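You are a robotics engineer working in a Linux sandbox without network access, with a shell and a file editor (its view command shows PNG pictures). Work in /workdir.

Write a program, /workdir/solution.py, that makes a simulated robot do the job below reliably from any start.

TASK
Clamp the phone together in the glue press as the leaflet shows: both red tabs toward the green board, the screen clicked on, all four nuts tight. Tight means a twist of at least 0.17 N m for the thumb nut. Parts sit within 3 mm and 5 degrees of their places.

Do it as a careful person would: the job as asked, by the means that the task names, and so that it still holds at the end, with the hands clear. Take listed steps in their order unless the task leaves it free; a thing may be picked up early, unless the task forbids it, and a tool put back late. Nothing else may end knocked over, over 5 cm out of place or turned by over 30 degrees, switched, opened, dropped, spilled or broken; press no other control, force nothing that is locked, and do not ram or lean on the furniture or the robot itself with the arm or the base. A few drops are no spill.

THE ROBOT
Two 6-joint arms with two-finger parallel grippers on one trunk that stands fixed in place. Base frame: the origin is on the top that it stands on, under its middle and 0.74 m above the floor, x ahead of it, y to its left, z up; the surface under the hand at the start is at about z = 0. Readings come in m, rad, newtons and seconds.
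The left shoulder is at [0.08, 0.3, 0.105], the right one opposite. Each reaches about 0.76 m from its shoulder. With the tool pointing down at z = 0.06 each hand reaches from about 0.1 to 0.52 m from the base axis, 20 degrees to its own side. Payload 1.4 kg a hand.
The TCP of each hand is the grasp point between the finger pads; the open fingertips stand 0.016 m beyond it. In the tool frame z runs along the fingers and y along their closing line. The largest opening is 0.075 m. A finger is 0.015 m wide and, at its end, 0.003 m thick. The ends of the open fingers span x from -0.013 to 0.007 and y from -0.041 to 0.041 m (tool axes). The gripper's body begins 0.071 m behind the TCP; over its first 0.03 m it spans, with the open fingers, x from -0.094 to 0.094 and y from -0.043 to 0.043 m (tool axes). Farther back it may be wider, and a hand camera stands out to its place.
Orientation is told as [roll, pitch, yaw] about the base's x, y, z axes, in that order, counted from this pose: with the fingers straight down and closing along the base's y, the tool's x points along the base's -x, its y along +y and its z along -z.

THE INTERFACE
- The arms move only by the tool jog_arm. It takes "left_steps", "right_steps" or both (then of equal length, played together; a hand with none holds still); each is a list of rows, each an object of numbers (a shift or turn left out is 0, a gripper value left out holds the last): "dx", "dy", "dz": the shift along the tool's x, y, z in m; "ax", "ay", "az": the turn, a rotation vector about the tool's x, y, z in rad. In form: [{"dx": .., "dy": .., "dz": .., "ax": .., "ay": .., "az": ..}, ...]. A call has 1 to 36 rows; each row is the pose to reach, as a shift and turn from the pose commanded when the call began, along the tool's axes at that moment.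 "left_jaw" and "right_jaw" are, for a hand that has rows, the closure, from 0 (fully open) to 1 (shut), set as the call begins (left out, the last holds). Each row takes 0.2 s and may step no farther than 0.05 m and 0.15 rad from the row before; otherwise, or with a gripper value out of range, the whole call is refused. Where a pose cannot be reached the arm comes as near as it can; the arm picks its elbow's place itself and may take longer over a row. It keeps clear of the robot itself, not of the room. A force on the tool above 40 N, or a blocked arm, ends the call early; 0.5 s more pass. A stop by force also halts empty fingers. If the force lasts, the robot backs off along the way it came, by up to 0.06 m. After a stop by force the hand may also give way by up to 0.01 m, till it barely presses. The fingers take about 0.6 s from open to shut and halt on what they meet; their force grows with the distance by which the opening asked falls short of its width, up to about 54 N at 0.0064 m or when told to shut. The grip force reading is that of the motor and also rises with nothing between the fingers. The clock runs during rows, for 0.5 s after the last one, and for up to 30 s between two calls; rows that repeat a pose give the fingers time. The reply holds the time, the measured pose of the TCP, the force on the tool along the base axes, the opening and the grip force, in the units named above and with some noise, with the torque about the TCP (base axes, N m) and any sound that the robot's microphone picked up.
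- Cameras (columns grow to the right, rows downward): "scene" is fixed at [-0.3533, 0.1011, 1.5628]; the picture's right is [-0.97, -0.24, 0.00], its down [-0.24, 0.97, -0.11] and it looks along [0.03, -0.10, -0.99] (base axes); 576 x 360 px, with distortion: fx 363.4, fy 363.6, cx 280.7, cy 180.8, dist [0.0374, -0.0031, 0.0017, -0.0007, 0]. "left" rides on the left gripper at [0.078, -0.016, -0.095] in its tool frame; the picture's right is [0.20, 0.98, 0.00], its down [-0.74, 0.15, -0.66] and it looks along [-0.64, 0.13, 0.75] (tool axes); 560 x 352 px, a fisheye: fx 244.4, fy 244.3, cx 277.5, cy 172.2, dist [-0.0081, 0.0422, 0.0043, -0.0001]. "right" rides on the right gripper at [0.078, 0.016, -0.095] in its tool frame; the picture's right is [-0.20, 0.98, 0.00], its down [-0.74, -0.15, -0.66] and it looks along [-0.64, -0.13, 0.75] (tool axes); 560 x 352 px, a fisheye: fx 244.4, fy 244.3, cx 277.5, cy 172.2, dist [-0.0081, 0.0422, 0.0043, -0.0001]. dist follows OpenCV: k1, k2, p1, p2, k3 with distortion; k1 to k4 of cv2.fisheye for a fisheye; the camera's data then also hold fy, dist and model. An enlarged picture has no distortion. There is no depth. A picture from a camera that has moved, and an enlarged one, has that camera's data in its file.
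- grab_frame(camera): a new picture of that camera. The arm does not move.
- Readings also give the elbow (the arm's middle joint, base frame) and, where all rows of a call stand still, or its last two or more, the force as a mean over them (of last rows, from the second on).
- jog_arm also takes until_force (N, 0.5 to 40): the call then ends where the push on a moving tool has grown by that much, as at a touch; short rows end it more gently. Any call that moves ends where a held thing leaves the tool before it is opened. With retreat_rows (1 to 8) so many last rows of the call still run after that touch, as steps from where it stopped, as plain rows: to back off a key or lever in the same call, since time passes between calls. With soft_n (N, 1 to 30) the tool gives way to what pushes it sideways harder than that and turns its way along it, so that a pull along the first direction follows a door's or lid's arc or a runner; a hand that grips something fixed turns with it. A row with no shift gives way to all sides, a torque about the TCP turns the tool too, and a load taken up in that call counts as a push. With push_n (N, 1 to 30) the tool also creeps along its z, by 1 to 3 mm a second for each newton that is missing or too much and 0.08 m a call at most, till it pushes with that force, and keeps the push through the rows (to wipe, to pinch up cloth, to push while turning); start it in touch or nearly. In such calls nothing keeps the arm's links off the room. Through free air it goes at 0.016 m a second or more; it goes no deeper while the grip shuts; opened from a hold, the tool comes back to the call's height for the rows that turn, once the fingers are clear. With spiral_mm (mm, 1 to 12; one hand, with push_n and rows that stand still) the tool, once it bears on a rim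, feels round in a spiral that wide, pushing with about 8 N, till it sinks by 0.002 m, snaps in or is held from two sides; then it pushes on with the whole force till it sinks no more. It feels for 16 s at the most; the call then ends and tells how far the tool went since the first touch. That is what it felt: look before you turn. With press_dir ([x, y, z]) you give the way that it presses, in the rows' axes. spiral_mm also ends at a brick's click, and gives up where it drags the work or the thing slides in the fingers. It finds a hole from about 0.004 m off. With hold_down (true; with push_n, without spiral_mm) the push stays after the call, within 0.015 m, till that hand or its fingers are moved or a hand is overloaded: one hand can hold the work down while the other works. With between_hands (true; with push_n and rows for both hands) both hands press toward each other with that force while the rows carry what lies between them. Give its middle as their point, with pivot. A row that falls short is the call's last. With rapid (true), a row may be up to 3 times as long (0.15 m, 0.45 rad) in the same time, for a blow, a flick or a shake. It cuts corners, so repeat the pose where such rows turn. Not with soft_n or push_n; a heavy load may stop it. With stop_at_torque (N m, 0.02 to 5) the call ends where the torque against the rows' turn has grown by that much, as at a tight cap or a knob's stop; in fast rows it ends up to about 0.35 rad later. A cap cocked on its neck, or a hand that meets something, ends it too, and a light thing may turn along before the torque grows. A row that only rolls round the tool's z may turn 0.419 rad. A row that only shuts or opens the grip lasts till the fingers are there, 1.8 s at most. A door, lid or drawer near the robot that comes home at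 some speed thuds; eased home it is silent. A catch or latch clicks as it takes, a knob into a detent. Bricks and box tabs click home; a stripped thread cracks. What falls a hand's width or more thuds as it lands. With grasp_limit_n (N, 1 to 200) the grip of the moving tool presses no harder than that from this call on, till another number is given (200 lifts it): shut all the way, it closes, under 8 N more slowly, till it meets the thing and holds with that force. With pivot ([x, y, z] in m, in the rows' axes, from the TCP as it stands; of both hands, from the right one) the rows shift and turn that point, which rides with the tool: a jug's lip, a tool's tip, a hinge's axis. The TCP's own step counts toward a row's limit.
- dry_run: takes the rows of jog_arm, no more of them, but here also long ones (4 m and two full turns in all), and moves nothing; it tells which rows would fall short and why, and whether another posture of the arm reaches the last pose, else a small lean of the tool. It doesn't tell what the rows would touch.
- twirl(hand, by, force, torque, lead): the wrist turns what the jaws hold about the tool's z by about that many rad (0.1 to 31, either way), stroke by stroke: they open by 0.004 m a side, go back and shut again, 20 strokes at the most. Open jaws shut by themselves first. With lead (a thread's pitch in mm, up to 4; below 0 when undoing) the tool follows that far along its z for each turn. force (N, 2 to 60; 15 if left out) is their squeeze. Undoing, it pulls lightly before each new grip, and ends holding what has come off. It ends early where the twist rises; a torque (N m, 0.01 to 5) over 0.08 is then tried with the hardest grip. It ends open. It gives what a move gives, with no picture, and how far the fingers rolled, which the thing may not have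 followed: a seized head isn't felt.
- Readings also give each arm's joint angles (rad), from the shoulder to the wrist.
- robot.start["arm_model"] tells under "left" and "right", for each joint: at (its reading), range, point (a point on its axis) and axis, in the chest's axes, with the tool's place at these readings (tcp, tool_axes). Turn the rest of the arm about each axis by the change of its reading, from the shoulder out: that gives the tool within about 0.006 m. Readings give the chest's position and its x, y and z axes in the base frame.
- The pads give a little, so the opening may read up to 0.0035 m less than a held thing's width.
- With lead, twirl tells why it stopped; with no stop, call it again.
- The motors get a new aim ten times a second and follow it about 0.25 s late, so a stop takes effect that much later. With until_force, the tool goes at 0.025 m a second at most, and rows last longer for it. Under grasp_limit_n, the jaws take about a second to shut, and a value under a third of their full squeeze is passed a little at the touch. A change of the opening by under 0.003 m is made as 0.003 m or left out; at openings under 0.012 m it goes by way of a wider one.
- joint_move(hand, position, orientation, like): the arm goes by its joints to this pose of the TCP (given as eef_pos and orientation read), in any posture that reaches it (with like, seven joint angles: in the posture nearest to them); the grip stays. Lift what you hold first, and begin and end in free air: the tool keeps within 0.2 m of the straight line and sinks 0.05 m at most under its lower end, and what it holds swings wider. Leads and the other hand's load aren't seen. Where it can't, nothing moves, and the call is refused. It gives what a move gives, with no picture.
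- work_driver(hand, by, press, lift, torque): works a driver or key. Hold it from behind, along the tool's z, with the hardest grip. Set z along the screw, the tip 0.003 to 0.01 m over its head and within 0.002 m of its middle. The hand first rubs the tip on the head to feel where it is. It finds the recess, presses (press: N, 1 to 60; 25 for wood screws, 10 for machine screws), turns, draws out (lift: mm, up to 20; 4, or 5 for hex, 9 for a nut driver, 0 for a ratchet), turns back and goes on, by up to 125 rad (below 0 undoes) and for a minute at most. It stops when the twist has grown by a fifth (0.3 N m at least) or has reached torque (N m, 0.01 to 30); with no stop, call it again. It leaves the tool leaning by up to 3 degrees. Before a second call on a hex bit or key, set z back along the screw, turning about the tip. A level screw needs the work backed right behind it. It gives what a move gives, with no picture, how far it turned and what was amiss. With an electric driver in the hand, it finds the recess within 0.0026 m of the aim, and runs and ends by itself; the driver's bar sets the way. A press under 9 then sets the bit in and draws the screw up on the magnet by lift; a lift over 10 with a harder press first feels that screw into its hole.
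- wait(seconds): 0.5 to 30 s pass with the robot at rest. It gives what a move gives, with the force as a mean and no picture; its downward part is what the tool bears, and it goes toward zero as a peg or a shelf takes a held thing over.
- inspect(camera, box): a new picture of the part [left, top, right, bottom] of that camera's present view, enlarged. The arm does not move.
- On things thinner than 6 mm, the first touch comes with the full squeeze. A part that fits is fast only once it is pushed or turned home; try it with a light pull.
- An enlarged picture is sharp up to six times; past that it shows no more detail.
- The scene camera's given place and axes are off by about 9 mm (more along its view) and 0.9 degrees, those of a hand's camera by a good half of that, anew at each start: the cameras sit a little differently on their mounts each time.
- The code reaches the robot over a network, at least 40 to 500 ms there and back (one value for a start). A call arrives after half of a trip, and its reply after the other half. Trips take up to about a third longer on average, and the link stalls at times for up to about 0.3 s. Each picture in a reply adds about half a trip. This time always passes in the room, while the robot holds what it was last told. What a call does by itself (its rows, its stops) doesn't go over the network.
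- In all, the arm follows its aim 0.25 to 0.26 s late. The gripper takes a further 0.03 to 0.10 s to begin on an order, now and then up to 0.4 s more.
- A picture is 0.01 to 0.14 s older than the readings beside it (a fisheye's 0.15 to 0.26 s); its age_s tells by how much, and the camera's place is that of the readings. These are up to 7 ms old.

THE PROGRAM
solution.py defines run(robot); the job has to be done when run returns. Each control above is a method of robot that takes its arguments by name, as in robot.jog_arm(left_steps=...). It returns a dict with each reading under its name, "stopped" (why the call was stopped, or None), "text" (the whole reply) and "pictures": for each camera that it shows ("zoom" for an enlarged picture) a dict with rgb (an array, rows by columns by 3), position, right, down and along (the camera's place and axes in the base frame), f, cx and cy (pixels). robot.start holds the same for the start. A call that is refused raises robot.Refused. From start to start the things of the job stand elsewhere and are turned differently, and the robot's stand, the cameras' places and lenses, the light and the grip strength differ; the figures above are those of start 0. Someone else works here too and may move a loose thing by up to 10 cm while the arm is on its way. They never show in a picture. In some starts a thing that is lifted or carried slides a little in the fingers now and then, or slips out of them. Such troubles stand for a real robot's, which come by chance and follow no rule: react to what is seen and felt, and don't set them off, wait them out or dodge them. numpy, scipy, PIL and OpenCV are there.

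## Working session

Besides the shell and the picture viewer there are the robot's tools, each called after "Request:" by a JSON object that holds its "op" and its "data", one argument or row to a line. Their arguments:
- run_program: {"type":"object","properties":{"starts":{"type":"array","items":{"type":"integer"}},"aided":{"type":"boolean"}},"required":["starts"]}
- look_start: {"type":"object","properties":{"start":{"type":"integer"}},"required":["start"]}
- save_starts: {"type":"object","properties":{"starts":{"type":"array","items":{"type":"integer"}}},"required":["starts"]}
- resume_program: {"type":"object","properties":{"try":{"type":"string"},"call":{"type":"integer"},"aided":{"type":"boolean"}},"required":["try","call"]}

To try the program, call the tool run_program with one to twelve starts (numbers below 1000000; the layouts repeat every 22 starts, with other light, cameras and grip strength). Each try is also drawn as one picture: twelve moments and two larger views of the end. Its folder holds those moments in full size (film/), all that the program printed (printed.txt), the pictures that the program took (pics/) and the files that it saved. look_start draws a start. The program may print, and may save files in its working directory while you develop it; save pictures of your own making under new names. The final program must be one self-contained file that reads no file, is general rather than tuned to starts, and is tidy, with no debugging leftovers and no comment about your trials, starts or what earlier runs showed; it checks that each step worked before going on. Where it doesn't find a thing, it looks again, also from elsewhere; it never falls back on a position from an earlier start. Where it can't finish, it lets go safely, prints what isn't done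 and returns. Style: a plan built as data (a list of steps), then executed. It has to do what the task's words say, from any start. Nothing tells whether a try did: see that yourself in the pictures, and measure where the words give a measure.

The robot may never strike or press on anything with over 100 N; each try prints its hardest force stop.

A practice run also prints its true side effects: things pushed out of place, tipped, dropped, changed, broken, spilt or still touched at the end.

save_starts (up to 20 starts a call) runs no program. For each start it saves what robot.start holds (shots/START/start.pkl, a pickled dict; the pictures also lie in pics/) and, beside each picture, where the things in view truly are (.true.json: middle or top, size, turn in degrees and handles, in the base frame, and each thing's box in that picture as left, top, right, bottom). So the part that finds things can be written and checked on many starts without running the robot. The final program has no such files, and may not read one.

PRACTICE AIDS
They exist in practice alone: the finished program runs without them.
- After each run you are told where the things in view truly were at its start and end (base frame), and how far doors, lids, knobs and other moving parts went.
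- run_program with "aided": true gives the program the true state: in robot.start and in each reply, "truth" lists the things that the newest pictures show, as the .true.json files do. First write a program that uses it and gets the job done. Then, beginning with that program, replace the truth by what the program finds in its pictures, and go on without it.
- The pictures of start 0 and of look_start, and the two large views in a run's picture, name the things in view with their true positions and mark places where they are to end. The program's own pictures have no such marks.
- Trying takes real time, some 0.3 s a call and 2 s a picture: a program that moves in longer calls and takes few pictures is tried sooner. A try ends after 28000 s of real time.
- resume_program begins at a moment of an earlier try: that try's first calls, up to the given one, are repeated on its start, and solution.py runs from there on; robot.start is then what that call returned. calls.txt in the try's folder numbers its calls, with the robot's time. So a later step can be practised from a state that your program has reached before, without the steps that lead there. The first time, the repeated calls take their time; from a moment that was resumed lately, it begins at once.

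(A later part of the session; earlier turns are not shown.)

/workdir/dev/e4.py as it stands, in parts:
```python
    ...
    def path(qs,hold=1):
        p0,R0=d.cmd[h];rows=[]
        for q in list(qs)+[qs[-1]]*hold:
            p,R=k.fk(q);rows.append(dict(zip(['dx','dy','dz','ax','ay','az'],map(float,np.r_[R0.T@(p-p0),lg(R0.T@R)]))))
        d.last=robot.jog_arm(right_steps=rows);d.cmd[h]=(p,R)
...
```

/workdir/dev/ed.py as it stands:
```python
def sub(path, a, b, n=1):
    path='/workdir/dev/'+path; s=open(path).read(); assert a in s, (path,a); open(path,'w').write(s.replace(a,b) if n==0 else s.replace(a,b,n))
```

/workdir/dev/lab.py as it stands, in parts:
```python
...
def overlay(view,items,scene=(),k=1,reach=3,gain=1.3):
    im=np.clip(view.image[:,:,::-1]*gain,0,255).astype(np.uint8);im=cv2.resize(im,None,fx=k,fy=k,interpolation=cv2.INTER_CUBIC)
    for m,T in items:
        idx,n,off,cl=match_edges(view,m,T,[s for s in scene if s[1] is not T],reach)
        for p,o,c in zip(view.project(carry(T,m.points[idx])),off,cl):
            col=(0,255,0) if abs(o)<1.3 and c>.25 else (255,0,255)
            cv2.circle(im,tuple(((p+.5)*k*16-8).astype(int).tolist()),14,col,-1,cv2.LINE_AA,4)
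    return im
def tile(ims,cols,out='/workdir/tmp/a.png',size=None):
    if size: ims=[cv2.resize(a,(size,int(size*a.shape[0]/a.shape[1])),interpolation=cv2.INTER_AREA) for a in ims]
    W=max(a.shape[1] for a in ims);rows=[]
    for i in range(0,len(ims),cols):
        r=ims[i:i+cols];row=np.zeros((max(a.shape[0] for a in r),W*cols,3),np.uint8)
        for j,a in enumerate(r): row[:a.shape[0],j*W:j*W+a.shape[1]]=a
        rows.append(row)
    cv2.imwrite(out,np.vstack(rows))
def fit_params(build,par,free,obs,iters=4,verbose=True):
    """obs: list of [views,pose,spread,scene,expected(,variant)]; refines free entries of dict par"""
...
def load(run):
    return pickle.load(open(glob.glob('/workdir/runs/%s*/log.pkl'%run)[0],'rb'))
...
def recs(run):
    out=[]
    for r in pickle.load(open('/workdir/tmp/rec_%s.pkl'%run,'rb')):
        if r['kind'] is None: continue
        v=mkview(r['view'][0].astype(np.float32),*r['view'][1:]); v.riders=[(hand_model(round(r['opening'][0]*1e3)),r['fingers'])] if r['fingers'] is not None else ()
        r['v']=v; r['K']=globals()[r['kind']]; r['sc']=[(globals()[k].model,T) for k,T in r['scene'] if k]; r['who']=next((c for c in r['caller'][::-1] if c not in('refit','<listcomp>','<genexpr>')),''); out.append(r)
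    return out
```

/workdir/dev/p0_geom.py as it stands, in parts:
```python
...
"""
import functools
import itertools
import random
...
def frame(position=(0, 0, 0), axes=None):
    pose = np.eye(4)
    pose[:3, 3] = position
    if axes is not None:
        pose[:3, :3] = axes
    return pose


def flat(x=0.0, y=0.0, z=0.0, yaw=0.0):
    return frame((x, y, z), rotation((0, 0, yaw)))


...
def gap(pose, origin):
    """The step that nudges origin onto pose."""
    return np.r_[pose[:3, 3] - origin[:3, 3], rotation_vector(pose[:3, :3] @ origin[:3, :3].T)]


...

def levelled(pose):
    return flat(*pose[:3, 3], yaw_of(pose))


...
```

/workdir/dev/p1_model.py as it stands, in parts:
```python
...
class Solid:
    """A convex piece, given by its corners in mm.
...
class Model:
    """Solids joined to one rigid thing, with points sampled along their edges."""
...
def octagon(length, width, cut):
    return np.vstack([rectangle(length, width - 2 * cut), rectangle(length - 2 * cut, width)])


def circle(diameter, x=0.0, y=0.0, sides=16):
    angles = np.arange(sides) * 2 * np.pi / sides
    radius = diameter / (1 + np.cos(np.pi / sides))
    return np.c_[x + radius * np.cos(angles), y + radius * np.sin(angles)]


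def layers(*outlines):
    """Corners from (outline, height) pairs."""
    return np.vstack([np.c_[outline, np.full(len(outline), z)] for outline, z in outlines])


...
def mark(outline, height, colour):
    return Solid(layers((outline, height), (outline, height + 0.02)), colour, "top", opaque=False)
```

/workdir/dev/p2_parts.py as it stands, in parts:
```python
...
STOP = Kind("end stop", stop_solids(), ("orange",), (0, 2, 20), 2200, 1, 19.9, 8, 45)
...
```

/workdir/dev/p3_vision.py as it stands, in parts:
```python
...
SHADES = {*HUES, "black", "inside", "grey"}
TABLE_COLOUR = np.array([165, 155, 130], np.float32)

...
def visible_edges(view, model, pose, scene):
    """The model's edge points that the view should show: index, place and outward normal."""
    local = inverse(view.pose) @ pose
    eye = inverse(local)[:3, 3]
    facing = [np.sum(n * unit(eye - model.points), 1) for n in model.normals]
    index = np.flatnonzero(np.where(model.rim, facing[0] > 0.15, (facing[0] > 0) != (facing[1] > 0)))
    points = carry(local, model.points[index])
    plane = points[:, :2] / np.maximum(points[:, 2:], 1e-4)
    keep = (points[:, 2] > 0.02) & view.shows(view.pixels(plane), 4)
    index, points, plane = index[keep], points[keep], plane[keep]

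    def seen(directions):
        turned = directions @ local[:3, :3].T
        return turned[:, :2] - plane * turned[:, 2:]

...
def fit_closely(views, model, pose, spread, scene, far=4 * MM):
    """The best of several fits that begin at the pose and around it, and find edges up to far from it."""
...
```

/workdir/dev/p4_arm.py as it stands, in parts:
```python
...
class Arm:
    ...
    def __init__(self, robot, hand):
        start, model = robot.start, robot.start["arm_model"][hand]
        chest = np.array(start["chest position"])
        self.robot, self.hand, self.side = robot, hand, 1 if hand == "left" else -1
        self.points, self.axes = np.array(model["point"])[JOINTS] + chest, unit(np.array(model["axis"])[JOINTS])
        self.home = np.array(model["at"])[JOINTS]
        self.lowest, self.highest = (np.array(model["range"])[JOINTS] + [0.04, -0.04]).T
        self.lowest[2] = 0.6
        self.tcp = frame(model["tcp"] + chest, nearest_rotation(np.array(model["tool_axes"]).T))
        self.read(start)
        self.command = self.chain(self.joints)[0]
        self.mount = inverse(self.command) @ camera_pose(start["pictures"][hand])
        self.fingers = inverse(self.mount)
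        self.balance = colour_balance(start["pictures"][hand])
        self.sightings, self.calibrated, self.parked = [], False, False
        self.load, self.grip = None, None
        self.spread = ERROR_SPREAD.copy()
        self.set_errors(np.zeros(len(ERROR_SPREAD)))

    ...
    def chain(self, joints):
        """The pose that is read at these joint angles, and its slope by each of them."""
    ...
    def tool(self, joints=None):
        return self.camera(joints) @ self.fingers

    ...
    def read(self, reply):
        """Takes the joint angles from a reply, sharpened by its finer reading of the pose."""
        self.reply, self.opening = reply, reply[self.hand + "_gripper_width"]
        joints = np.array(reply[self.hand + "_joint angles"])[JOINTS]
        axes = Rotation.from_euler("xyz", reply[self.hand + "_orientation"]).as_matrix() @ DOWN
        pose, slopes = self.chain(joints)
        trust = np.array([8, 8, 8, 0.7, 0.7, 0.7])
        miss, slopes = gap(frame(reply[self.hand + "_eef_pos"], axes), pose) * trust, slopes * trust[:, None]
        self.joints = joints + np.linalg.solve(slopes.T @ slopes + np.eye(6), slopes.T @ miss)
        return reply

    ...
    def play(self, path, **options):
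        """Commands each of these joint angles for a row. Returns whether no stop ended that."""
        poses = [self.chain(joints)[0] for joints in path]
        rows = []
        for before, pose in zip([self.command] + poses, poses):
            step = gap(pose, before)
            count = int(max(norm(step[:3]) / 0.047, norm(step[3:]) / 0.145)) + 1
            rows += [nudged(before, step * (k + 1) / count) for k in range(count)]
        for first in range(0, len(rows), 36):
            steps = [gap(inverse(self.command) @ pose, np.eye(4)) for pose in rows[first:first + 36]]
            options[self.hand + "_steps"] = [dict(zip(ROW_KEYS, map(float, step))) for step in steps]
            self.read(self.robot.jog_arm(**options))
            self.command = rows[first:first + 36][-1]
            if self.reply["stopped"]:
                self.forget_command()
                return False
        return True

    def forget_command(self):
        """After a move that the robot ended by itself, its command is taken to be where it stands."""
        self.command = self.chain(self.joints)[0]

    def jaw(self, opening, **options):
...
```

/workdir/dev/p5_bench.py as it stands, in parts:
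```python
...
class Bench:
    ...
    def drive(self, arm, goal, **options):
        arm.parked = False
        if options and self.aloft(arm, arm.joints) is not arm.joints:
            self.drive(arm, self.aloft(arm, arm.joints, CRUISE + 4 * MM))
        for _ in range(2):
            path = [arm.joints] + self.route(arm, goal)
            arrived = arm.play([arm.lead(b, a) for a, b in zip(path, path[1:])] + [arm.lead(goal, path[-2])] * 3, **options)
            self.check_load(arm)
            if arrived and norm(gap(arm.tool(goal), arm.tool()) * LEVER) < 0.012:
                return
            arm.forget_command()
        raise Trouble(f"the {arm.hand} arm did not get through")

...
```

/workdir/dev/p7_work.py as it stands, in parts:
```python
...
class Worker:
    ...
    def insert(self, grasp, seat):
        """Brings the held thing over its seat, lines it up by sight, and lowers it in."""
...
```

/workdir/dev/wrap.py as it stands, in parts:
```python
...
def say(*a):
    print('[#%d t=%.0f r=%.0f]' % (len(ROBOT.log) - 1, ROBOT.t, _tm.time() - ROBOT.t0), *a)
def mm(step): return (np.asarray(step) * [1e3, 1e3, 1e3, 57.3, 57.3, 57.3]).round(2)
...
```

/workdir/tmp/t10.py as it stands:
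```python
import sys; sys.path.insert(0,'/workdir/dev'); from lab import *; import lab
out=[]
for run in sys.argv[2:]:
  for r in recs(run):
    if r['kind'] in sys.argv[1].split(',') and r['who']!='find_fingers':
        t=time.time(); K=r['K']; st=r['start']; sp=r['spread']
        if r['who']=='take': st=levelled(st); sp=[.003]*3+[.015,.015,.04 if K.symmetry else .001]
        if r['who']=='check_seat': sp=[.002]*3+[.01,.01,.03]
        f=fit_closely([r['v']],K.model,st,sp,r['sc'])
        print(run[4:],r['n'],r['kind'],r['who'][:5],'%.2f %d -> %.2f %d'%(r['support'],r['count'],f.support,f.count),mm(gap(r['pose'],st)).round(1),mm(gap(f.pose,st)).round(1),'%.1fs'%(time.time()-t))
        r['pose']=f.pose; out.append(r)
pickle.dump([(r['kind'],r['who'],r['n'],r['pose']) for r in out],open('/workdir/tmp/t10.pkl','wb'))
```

```bash
cd /workdir && cat > tmp/t11.py <<'EOF'
import sys; sys.path.insert(0,'/workdir/dev'); from lab import *; import lab
R=recs('010_start0')+recs('010_start12')+recs('011_start0')+recs('012_start0')
def rounded(L,W,z0,z1,r,colour):
    turns=np.array([0,.33,.67,1])*np.pi/2; ins,dr=r*(1-np.cos(turns)),r*(1-np.sin(turns))
    rings=[(octagon(L-2*i,W-2*i,.6*r),z) for i,d in zip(ins,dr) for z in (z1-d,z0+d)]
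    return Solid(layers(*rings),colour)
def bar(p): return Model([rounded(p['L'],p['W'],0,p['H'],p['r'],'red')]+[mark(circle(p['d'],s*47,0),p['H'],'hole') for s in (1,-1)],1.5)
obs=[]
for r in R:
    if r['kind']=='BAR':
        st=levelled(r['start']) if r['who']!='sight_load' else r['start']; sp=[.003]*3+[.004,.004,.03]
        f=fit_closely([r['v']],bar(dict(L=120,W=18,H=10,r=.8,d=7.6)),st,sp,r['sc']); print(r['n'],r['who'],round(f.support,2),mm(gap(f.pose,st)))
        obs.append([[r['v']],f.pose,sp,r['sc'],st])
p=fit_params(bar,dict(L=120,W=18,H=10,r=.8,d=7.6),['L','W','H','r','d'],obs,6)
ims=[overlay(o[0][0],[(bar(p),o[1])],o[3]) for o in obs]
tile([ims[i] for i in (0,1,3,4,5,9)],3)
EOF
python tmp/t11.py
```

```text
214 take 0.83 [ 0.37  3.75 -1.35  0.27 -0.16 -0.03]
221 sight_load 0.95 [-2.72  0.13  2.01 -0.06 -0.34  0.02]
223 sight_load 0.87 [-0.13  0.02  0.57 -0.02  0.07 -0.05]
232 check_seat 0.94 [ 1.2  -0.99 -2.29 -0.17 -0.19  0.26]
236 take 0.86 [ 0.32 -2.6  -1.05 -0.12  0.12  0.1 ]
242 sight_load 0.91 [-1.27  0.19  0.98  0.11  0.21 -0.05]
251 check_seat 0.73 [ 0.23 -0.79  0.78 -0.   -0.01  0.08]
241 take 0.86 [-0.04 -3.1  -0.78 -0.13  0.13  0.06]
248 sight_load 0.93 [-0.44  0.16  1.98  0.13  0.23 -0.07]
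258 check_seat 0.73 [ 0.21 -0.43 -0.3   0.03  0.09  0.06]
med 0.272 L=119.78(0.12) W=17.61(0.05) H=9.23(0.26) r=0.37(0.09) d=7.30(0.04)
med 0.285 L=119.12(0.43) W=17.14(0.44) H=9.40(0.34) r=-0.05(0.14) d=7.19(0.05)
```

View /workdir/tmp/a.png

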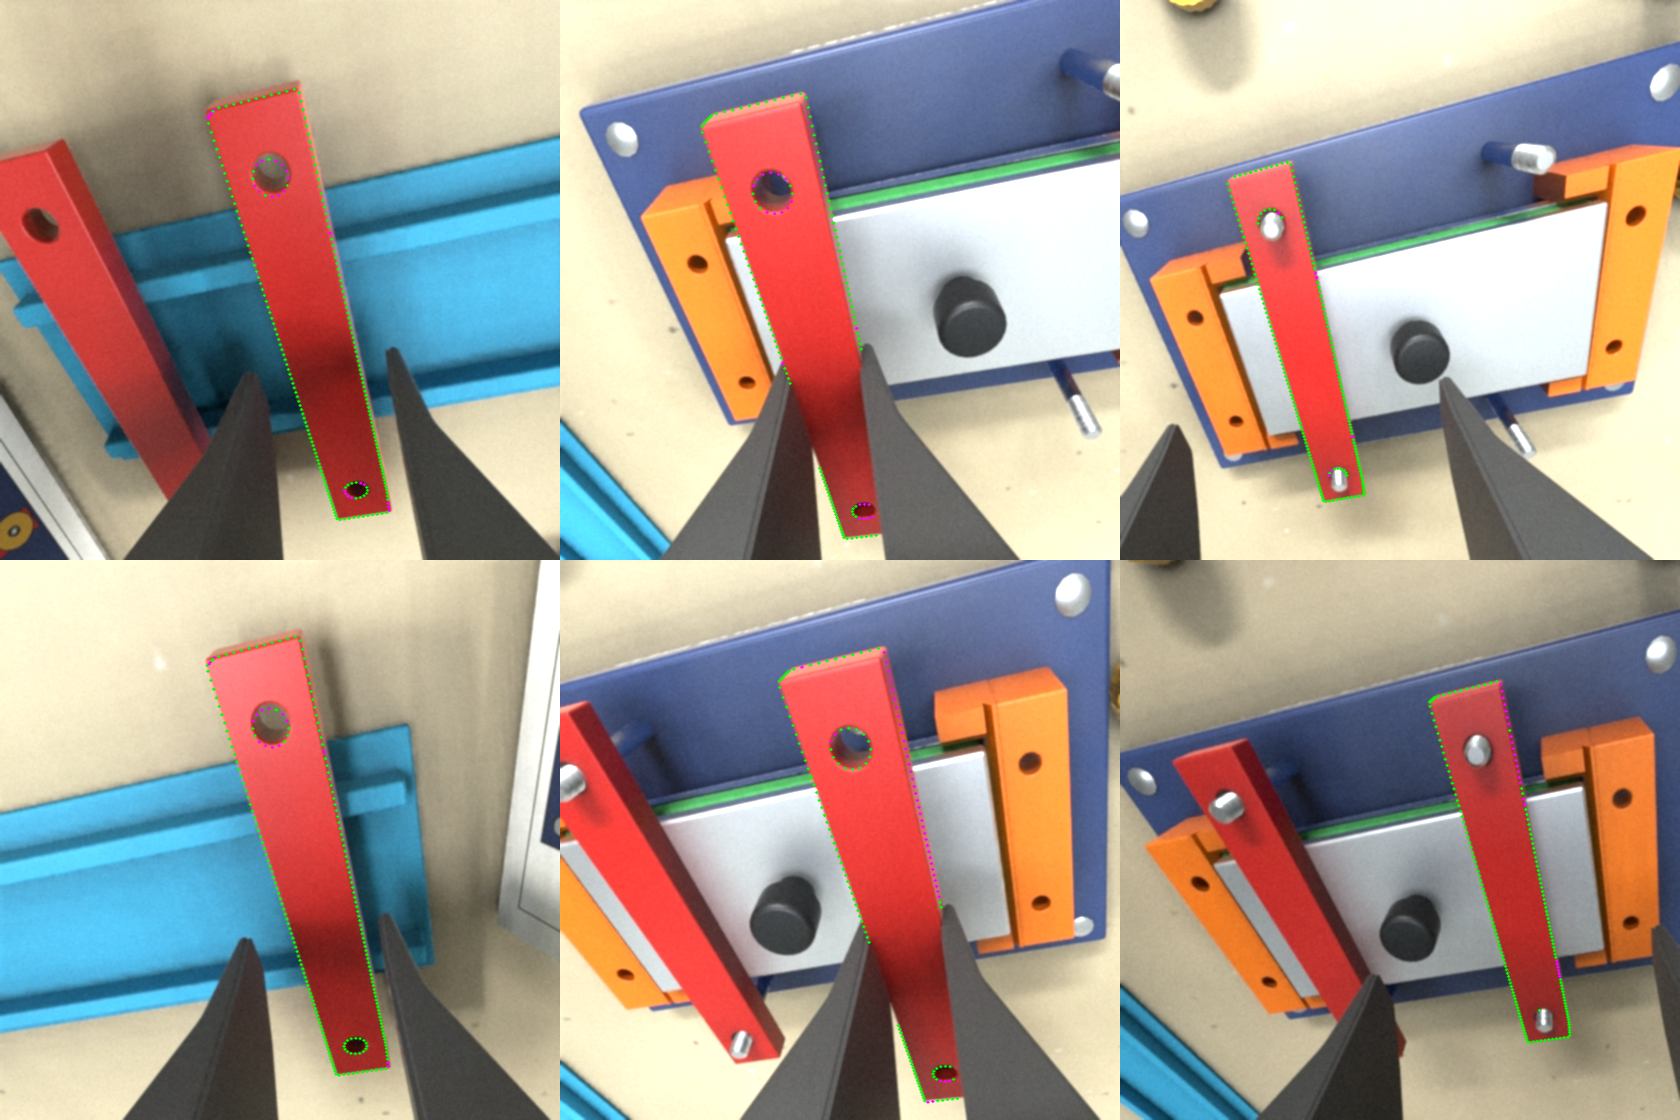

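```bash
cd /workdir/dev && python - <<'EOF'
from ed import sub
sub('p3_vision.py', '''    index = np.flatnonzero(np.where(model.rim, facing[0] > 0.15, (facing[0] > 0) != (facing[1] > 0)))
''', '''    grazing = (np.sum(model.normals[0] * model.normals[1], 1) < 0.5) & (np.maximum(*facing) < 0.25) & np.isin(model.colours, GLOSSY)
    index = np.flatnonzero(np.where(model.rim, facing[0] > 0.15, ((facing[0] > 0) != (facing[1] > 0)) & ~grazing))
''')
sub('p3_vision.py', '''TABLE_COLOUR =''', '''GLOSSY = ["red", "orange"]
TABLE_COLOUR =''')
EOF
cd ..; python tmp/t10.py STOP,BAR 010_start0 010_start12 011_start0 012_start0
```

```text
start0 36 STOP take 0.72 146 -> 0.88 95 [ 1.1  0.9 -4.8  1.9  3.5  0.9] [ 0.6 -3.6  1.1 -0.6  0.4 -0.3] 0.2s
start0 43 STOP sight 0.91 134 -> 0.80 59 [-3.4  0.2  6.5  1.3  2.4 -0.1] [-0.5 -1.1  2.9  1.  -0.3  0.7] 0.2s
start0 45 STOP sight 0.95 143 -> 0.86 70 [-0.1  0.1  0.2  0.3  0.4 -0.1] [-0.4 -0.   0.4 -0.2  0.2  0. ] 0.2s
start0 54 STOP check 0.86 168 -> 0.95 110 [-0.5 -1.3 -0.2 -3.   0.   0.4] [-1.   0.2  0.8  0.1  0.4  0.2] 0.2s
start0 58 STOP take 0.81 167 -> 0.82 164 [ 1.3 -0.8  1.4 -0.3 -1.   0.2] [ 1.3 -0.8  1.4 -0.3 -0.9  0.2] 0.3s
start0 65 STOP sight 0.88 122 -> 0.87 94 [ 0.4 -0.2  1.  -0.6  0.1 -0.2] [ 0.7 -0.4  0.7 -1.  -0.5 -0.2] 0.2s
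start0 73 STOP check 0.86 193 -> 0.98 114 [-0.2 -1.1 -0.5 -3.  -0.3 -0.2] [-0.4  0.   0.1 -0.3 -0.1 -0.2] 0.2s
start12 36 STOP take 0.94 172 -> 0.92 137 [-1.9  0.6 -0.   0.4  0.1  0.4] [-2.   0.5 -0.   0.1  0.2  0.4] 0.3s
start12 43 STOP sight 0.96 137 -> 0.96 143 [ 1.  -0.1  1.8  0.3  0.2 -0. ] [ 1.  -0.2  1.8 -0.2  0.2 -0.1] 0.3s
start12 50 STOP check 1.00 223 -> 1.00 193 [-0.2 -0.   0.1  0.1 -0.1 -0.5] [-0.7 -0.1  0.6 -0.   0.  -0.5] 0.3s
start12 54 STOP take 0.89 193 -> 0.92 194 [-1.6 -0.2  0.8  0.3  0.9  0.2] [-1.4 -0.4  1.   0.  -0.3  0.1] 0.2s
start12 60 STOP sight 0.78 98 -> 0.88 118 [-1.1  0.1  0.6 -0.1  0.2 -0.1] [-1.4 -0.1  0.8 -1.   0.2 -0.5] 0.3s
start12 69 STOP check 1.00 219 -> 1.00 217 [-0.6  0.2  0.4 -0.3  0.4 -0. ] [-0.5  0.2  0.4 -0.3  0.4  0. ] 0.3s
start0 214 BAR take 0.93 211 -> 1.00 123 [ 0.4  1.3  1.3 -0.5 -4.8 -0.1] [-0.6 -0.5  2.9 -0.9 -0.1 -0.1] 0.2s
start0 221 BAR sight 0.87 128 -> 0.98 93 [-0.4 -1.3 -2.8 -1.  -3.4  0.9] [-2.3 -0.1  0.6  0.1 -1.1  0.2] 0.2s
start0 223 BAR sight 0.84 125 -> 0.88 82 [-1.1  0.1  0.3 -0.  -0.6  0.1] [-0.2  0.1  0.3  0.   0.1 -0. ] 0.2s
start0 232 BAR check 0.95 192 -> 0.94 101 [-0.5 -1.  -1.  -2.7 -0.6  0.3] [-0.9 -0.4  0.  -0.   0.   0.2] 0.2s
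start0 236 BAR take 0.92 209 -> 0.95 117 [0.3 0.9 2.  0.1 4.3 0. ] [1.  2.  2.8 0.2 0.  0.1] 0.2s
start0 242 BAR sight 0.95 142 -> 0.97 93 [-1.   0.2  0.1  0.9 -0.1  0. ] [-0.8 -0.1 -0.6  0.2 -0.6  0.2] 0.2s
start0 251 BAR check 0.86 162 -> 1.00 91 [ 0.3 -1.6  0.4 -5.2  0.7 -0.1] [ 0.2 -0.8  0.4 -0.  -0.   0.1] 0.2s
start0 241 BAR take 0.92 208 -> 0.95 117 [-0.1  0.4  2.2 -0.   4.3 -0. ] [ 0.7  1.4  2.9  0.1 -0.1  0.1] 0.2s
start0 248 BAR sight 0.96 145 -> 0.98 94 [-0.2  0.1  1.2  0.8  0.  -0. ] [ 0.  -0.1  0.6  0.2 -0.4  0.2] 0.2s
start0 258 BAR check 0.70 136 -> 0.98 98 [ 0.3 -0.4 -0.8  0.   0.1  0. ] [ 0.2 -0.4 -0.7  0.   0.1  0. ] 0.2s
```

```bash
cd /workdir/dev && python - <<'EOF'
from ed import sub
sub('p3_vision.py', '(np.maximum(*facing) < 0.25)', '(np.maximum(*facing) < 0.15)')
EOF
cd ..; python tmp/t10.py STOP,BAR 010_start0 010_start12 011_start0 012_start0 | cut -c1-125
```

```text
start0 36 STOP take 0.72 146 -> 0.91 132 [ 1.1  0.9 -4.8  1.9  3.5  0.9] [ 0.9 -3.2  0.5 -0.1 -0.  -0.1] 0.2s
start0 43 STOP sight 0.91 134 -> 0.72 81 [-3.4  0.2  6.5  1.3  2.4 -0.1] [-2.9 -1.   2.6  1.2  3.5 -0.3] 0.2s
start0 45 STOP sight 0.95 143 -> 0.94 126 [-0.1  0.1  0.2  0.3  0.4 -0.1] [-0.1 -0.   0.2  0.   0.4 -0.1] 0.2s
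start0 54 STOP check 0.86 168 -> 0.95 110 [-0.5 -1.3 -0.2 -3.   0.   0.4] [-1.   0.2  0.8  0.1  0.4  0.2] 0.2s
start0 58 STOP take 0.81 167 -> 0.85 170 [ 1.3 -0.8  1.4 -0.3 -1.   0.2] [ 1.3 -0.8  1.5 -0.3 -0.9  0.2] 0.3s
start0 65 STOP sight 0.88 122 -> 0.88 97 [ 0.4 -0.2  1.  -0.6  0.1 -0.2] [ 0.7 -0.4  0.7 -1.  -0.4 -0.1] 0.2s
start0 73 STOP check 0.86 193 -> 0.97 154 [-0.2 -1.1 -0.5 -3.  -0.3 -0.2] [-0.4  0.1  0.  -0.1 -0.2 -0.3] 0.3s
start12 36 STOP take 0.94 172 -> 0.92 137 [-1.9  0.6 -0.   0.4  0.1  0.4] [-2.   0.5 -0.   0.1  0.2  0.4] 0.3s
start12 43 STOP sight 0.96 137 -> 0.96 143 [ 1.  -0.1  1.8  0.3  0.2 -0. ] [ 1.  -0.2  1.8 -0.2  0.2 -0.1] 0.3s
start12 50 STOP check 1.00 223 -> 1.00 222 [-0.2 -0.   0.1  0.1 -0.1 -0.5] [-0.3 -0.   0.2  0.1 -0.1 -0.5] 0.3s
start12 54 STOP take 0.89 193 -> 0.91 195 [-1.6 -0.2  0.8  0.3  0.9  0.2] [-1.4 -0.4  1.   0.  -0.3  0.1] 0.2s
start12 60 STOP sight 0.78 98 -> 0.88 119 [-1.1  0.1  0.6 -0.1  0.2 -0.1] [-1.4 -0.1  0.8 -1.   0.2 -0.5] 0.3s
start12 69 STOP check 1.00 219 -> 1.00 218 [-0.6  0.2  0.4 -0.3  0.4 -0. ] [-0.5  0.2  0.4 -0.3  0.4 -0. ] 0.2s
start0 214 BAR take 0.93 211 -> 1.00 123 [ 0.4  1.3  1.3 -0.5 -4.8 -0.1] [-0.6 -0.5  2.9 -0.9 -0.1 -0.1] 0.2s
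start0 221 BAR sight 0.87 128 -> 0.98 93 [-0.4 -1.3 -2.8 -1.  -3.4  0.9] [-2.3 -0.1  0.6  0.1 -1.1  0.2] 0.2s
start0 223 BAR sight 0.84 125 -> 0.88 82 [-1.1  0.1  0.3 -0.  -0.6  0.1] [-0.2  0.1  0.3  0.   0.1 -0. ] 0.2s
start0 232 BAR check 0.95 192 -> 0.94 101 [-0.5 -1.  -1.  -2.7 -0.6  0.3] [-0.9 -0.4  0.  -0.   0.   0.2] 0.2s
start0 236 BAR take 0.92 209 -> 0.95 117 [0.3 0.9 2.  0.1 4.3 0. ] [1.  2.  2.8 0.2 0.  0.1] 0.2s
start0 242 BAR sight 0.95 142 -> 0.97 93 [-1.   0.2  0.1  0.9 -0.1  0. ] [-0.8 -0.1 -0.6  0.2 -0.6  0.2] 0.2s
start0 251 BAR check 0.86 162 -> 1.00 91 [ 0.3 -1.6  0.4 -5.2  0.7 -0.1] [ 0.2 -0.8  0.4 -0.  -0.   0.1] 0.2s
start0 241 BAR take 0.92 208 -> 0.95 117 [-0.1  0.4  2.2 -0.   4.3 -0. ] [ 0.7  1.4  2.9  0.1 -0.1  0.1] 0.2s
start0 248 BAR sight 0.96 145 -> 0.98 94 [-0.2  0.1  1.2  0.8  0.  -0. ] [ 0.  -0.1  0.6  0.2 -0.4  0.2] 0.2s
start0 258 BAR check 0.70 136 -> 0.98 98 [ 0.3 -0.4 -0.8  0.   0.1  0. ] [ 0.2 -0.4 -0.7  0.   0.1  0. ] 0.2s
```

```bash
cd /workdir/dev && cp p7_work.py ../tmp/p7_old.py && python - <<'EOF'
from ed import sub
# ---- arm
sub('p4_arm.py', '''    def forget_command(self):
        """After a move that the robot ended by itself, its command is taken to be where it stands."""
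        self.command = self.chain(self.joints)[0]
''', '''    def relax(self):
        """Commands the pose in which the arm stands. That ends any push, and makes the command known again."""
        self.command = self.chain(self.joints)[0]
        with contextlib.suppress(self.robot.Refused):
            self.read(self.robot.joint_move(hand=self.hand, position=self.reply[self.hand + "_eef_pos"],
                                            orientation=self.reply[self.hand + "_orientation"],
                                            like=self.reply[self.hand + "_joint angles"]))

    def push(self, force, rows, **options):
        """Presses straight down with that force. Returns the tool's pose under that load."""
        down = self.tool()[:3, :3].T @ (0, 0, -1)
        self.read(self.robot.jog_arm(**{self.hand + "_steps": [{"dz": 0.0}] * rows}, push_n=force,
                                     press_dir=[float(part) for part in down], **options))
        pressed = self.tool()
        say('  push', force, options, self.reply[self.hand + '_contact_force'])
        self.relax()
        return pressed
''')
sub('p4_arm.py', '''                self.forget_command()
                return False''', '''                say('  STOP', self.reply["stopped"], self.reply[self.hand + '_contact_force'], self.reply[self.hand + '_ft_torque'])
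                self.relax()
                return False''')
sub('p4_arm.py', '''        self.reply, self.opening = reply, reply[self.hand + "_gripper_width"]
''', '''        self.reply, self.opening = reply, reply[self.hand + "_gripper_width"]
        self.snaps += "snap" in str(reply.get("heard"))
''')
sub('p4_arm.py', '''        self.read(start)
''', '''        self.snaps = 0
        self.read(start)
''')
sub('p5_bench.py', "            arm.forget_command()\n", "            arm.relax()\n")
sub('p0_geom.py', "import functools\n", "import contextlib\nimport functools\n")
sub('p0_geom.py', '''def levelled(''', '''def spun(pose, point, angle):
    """The pose turned about the upright through the point."""
    return flat(*point, angle) @ frame(-point) @ pose


def levelled(''')
EOF
grep -n forget_command p*.py; cat ed.py
```

```text
def sub(path, a, b, n=1):
    path='/workdir/dev/'+path; s=open(path).read(); assert a in s, (path,a); open(path,'w').write(s.replace(a,b) if n==0 else s.replace(a,b,n))
```

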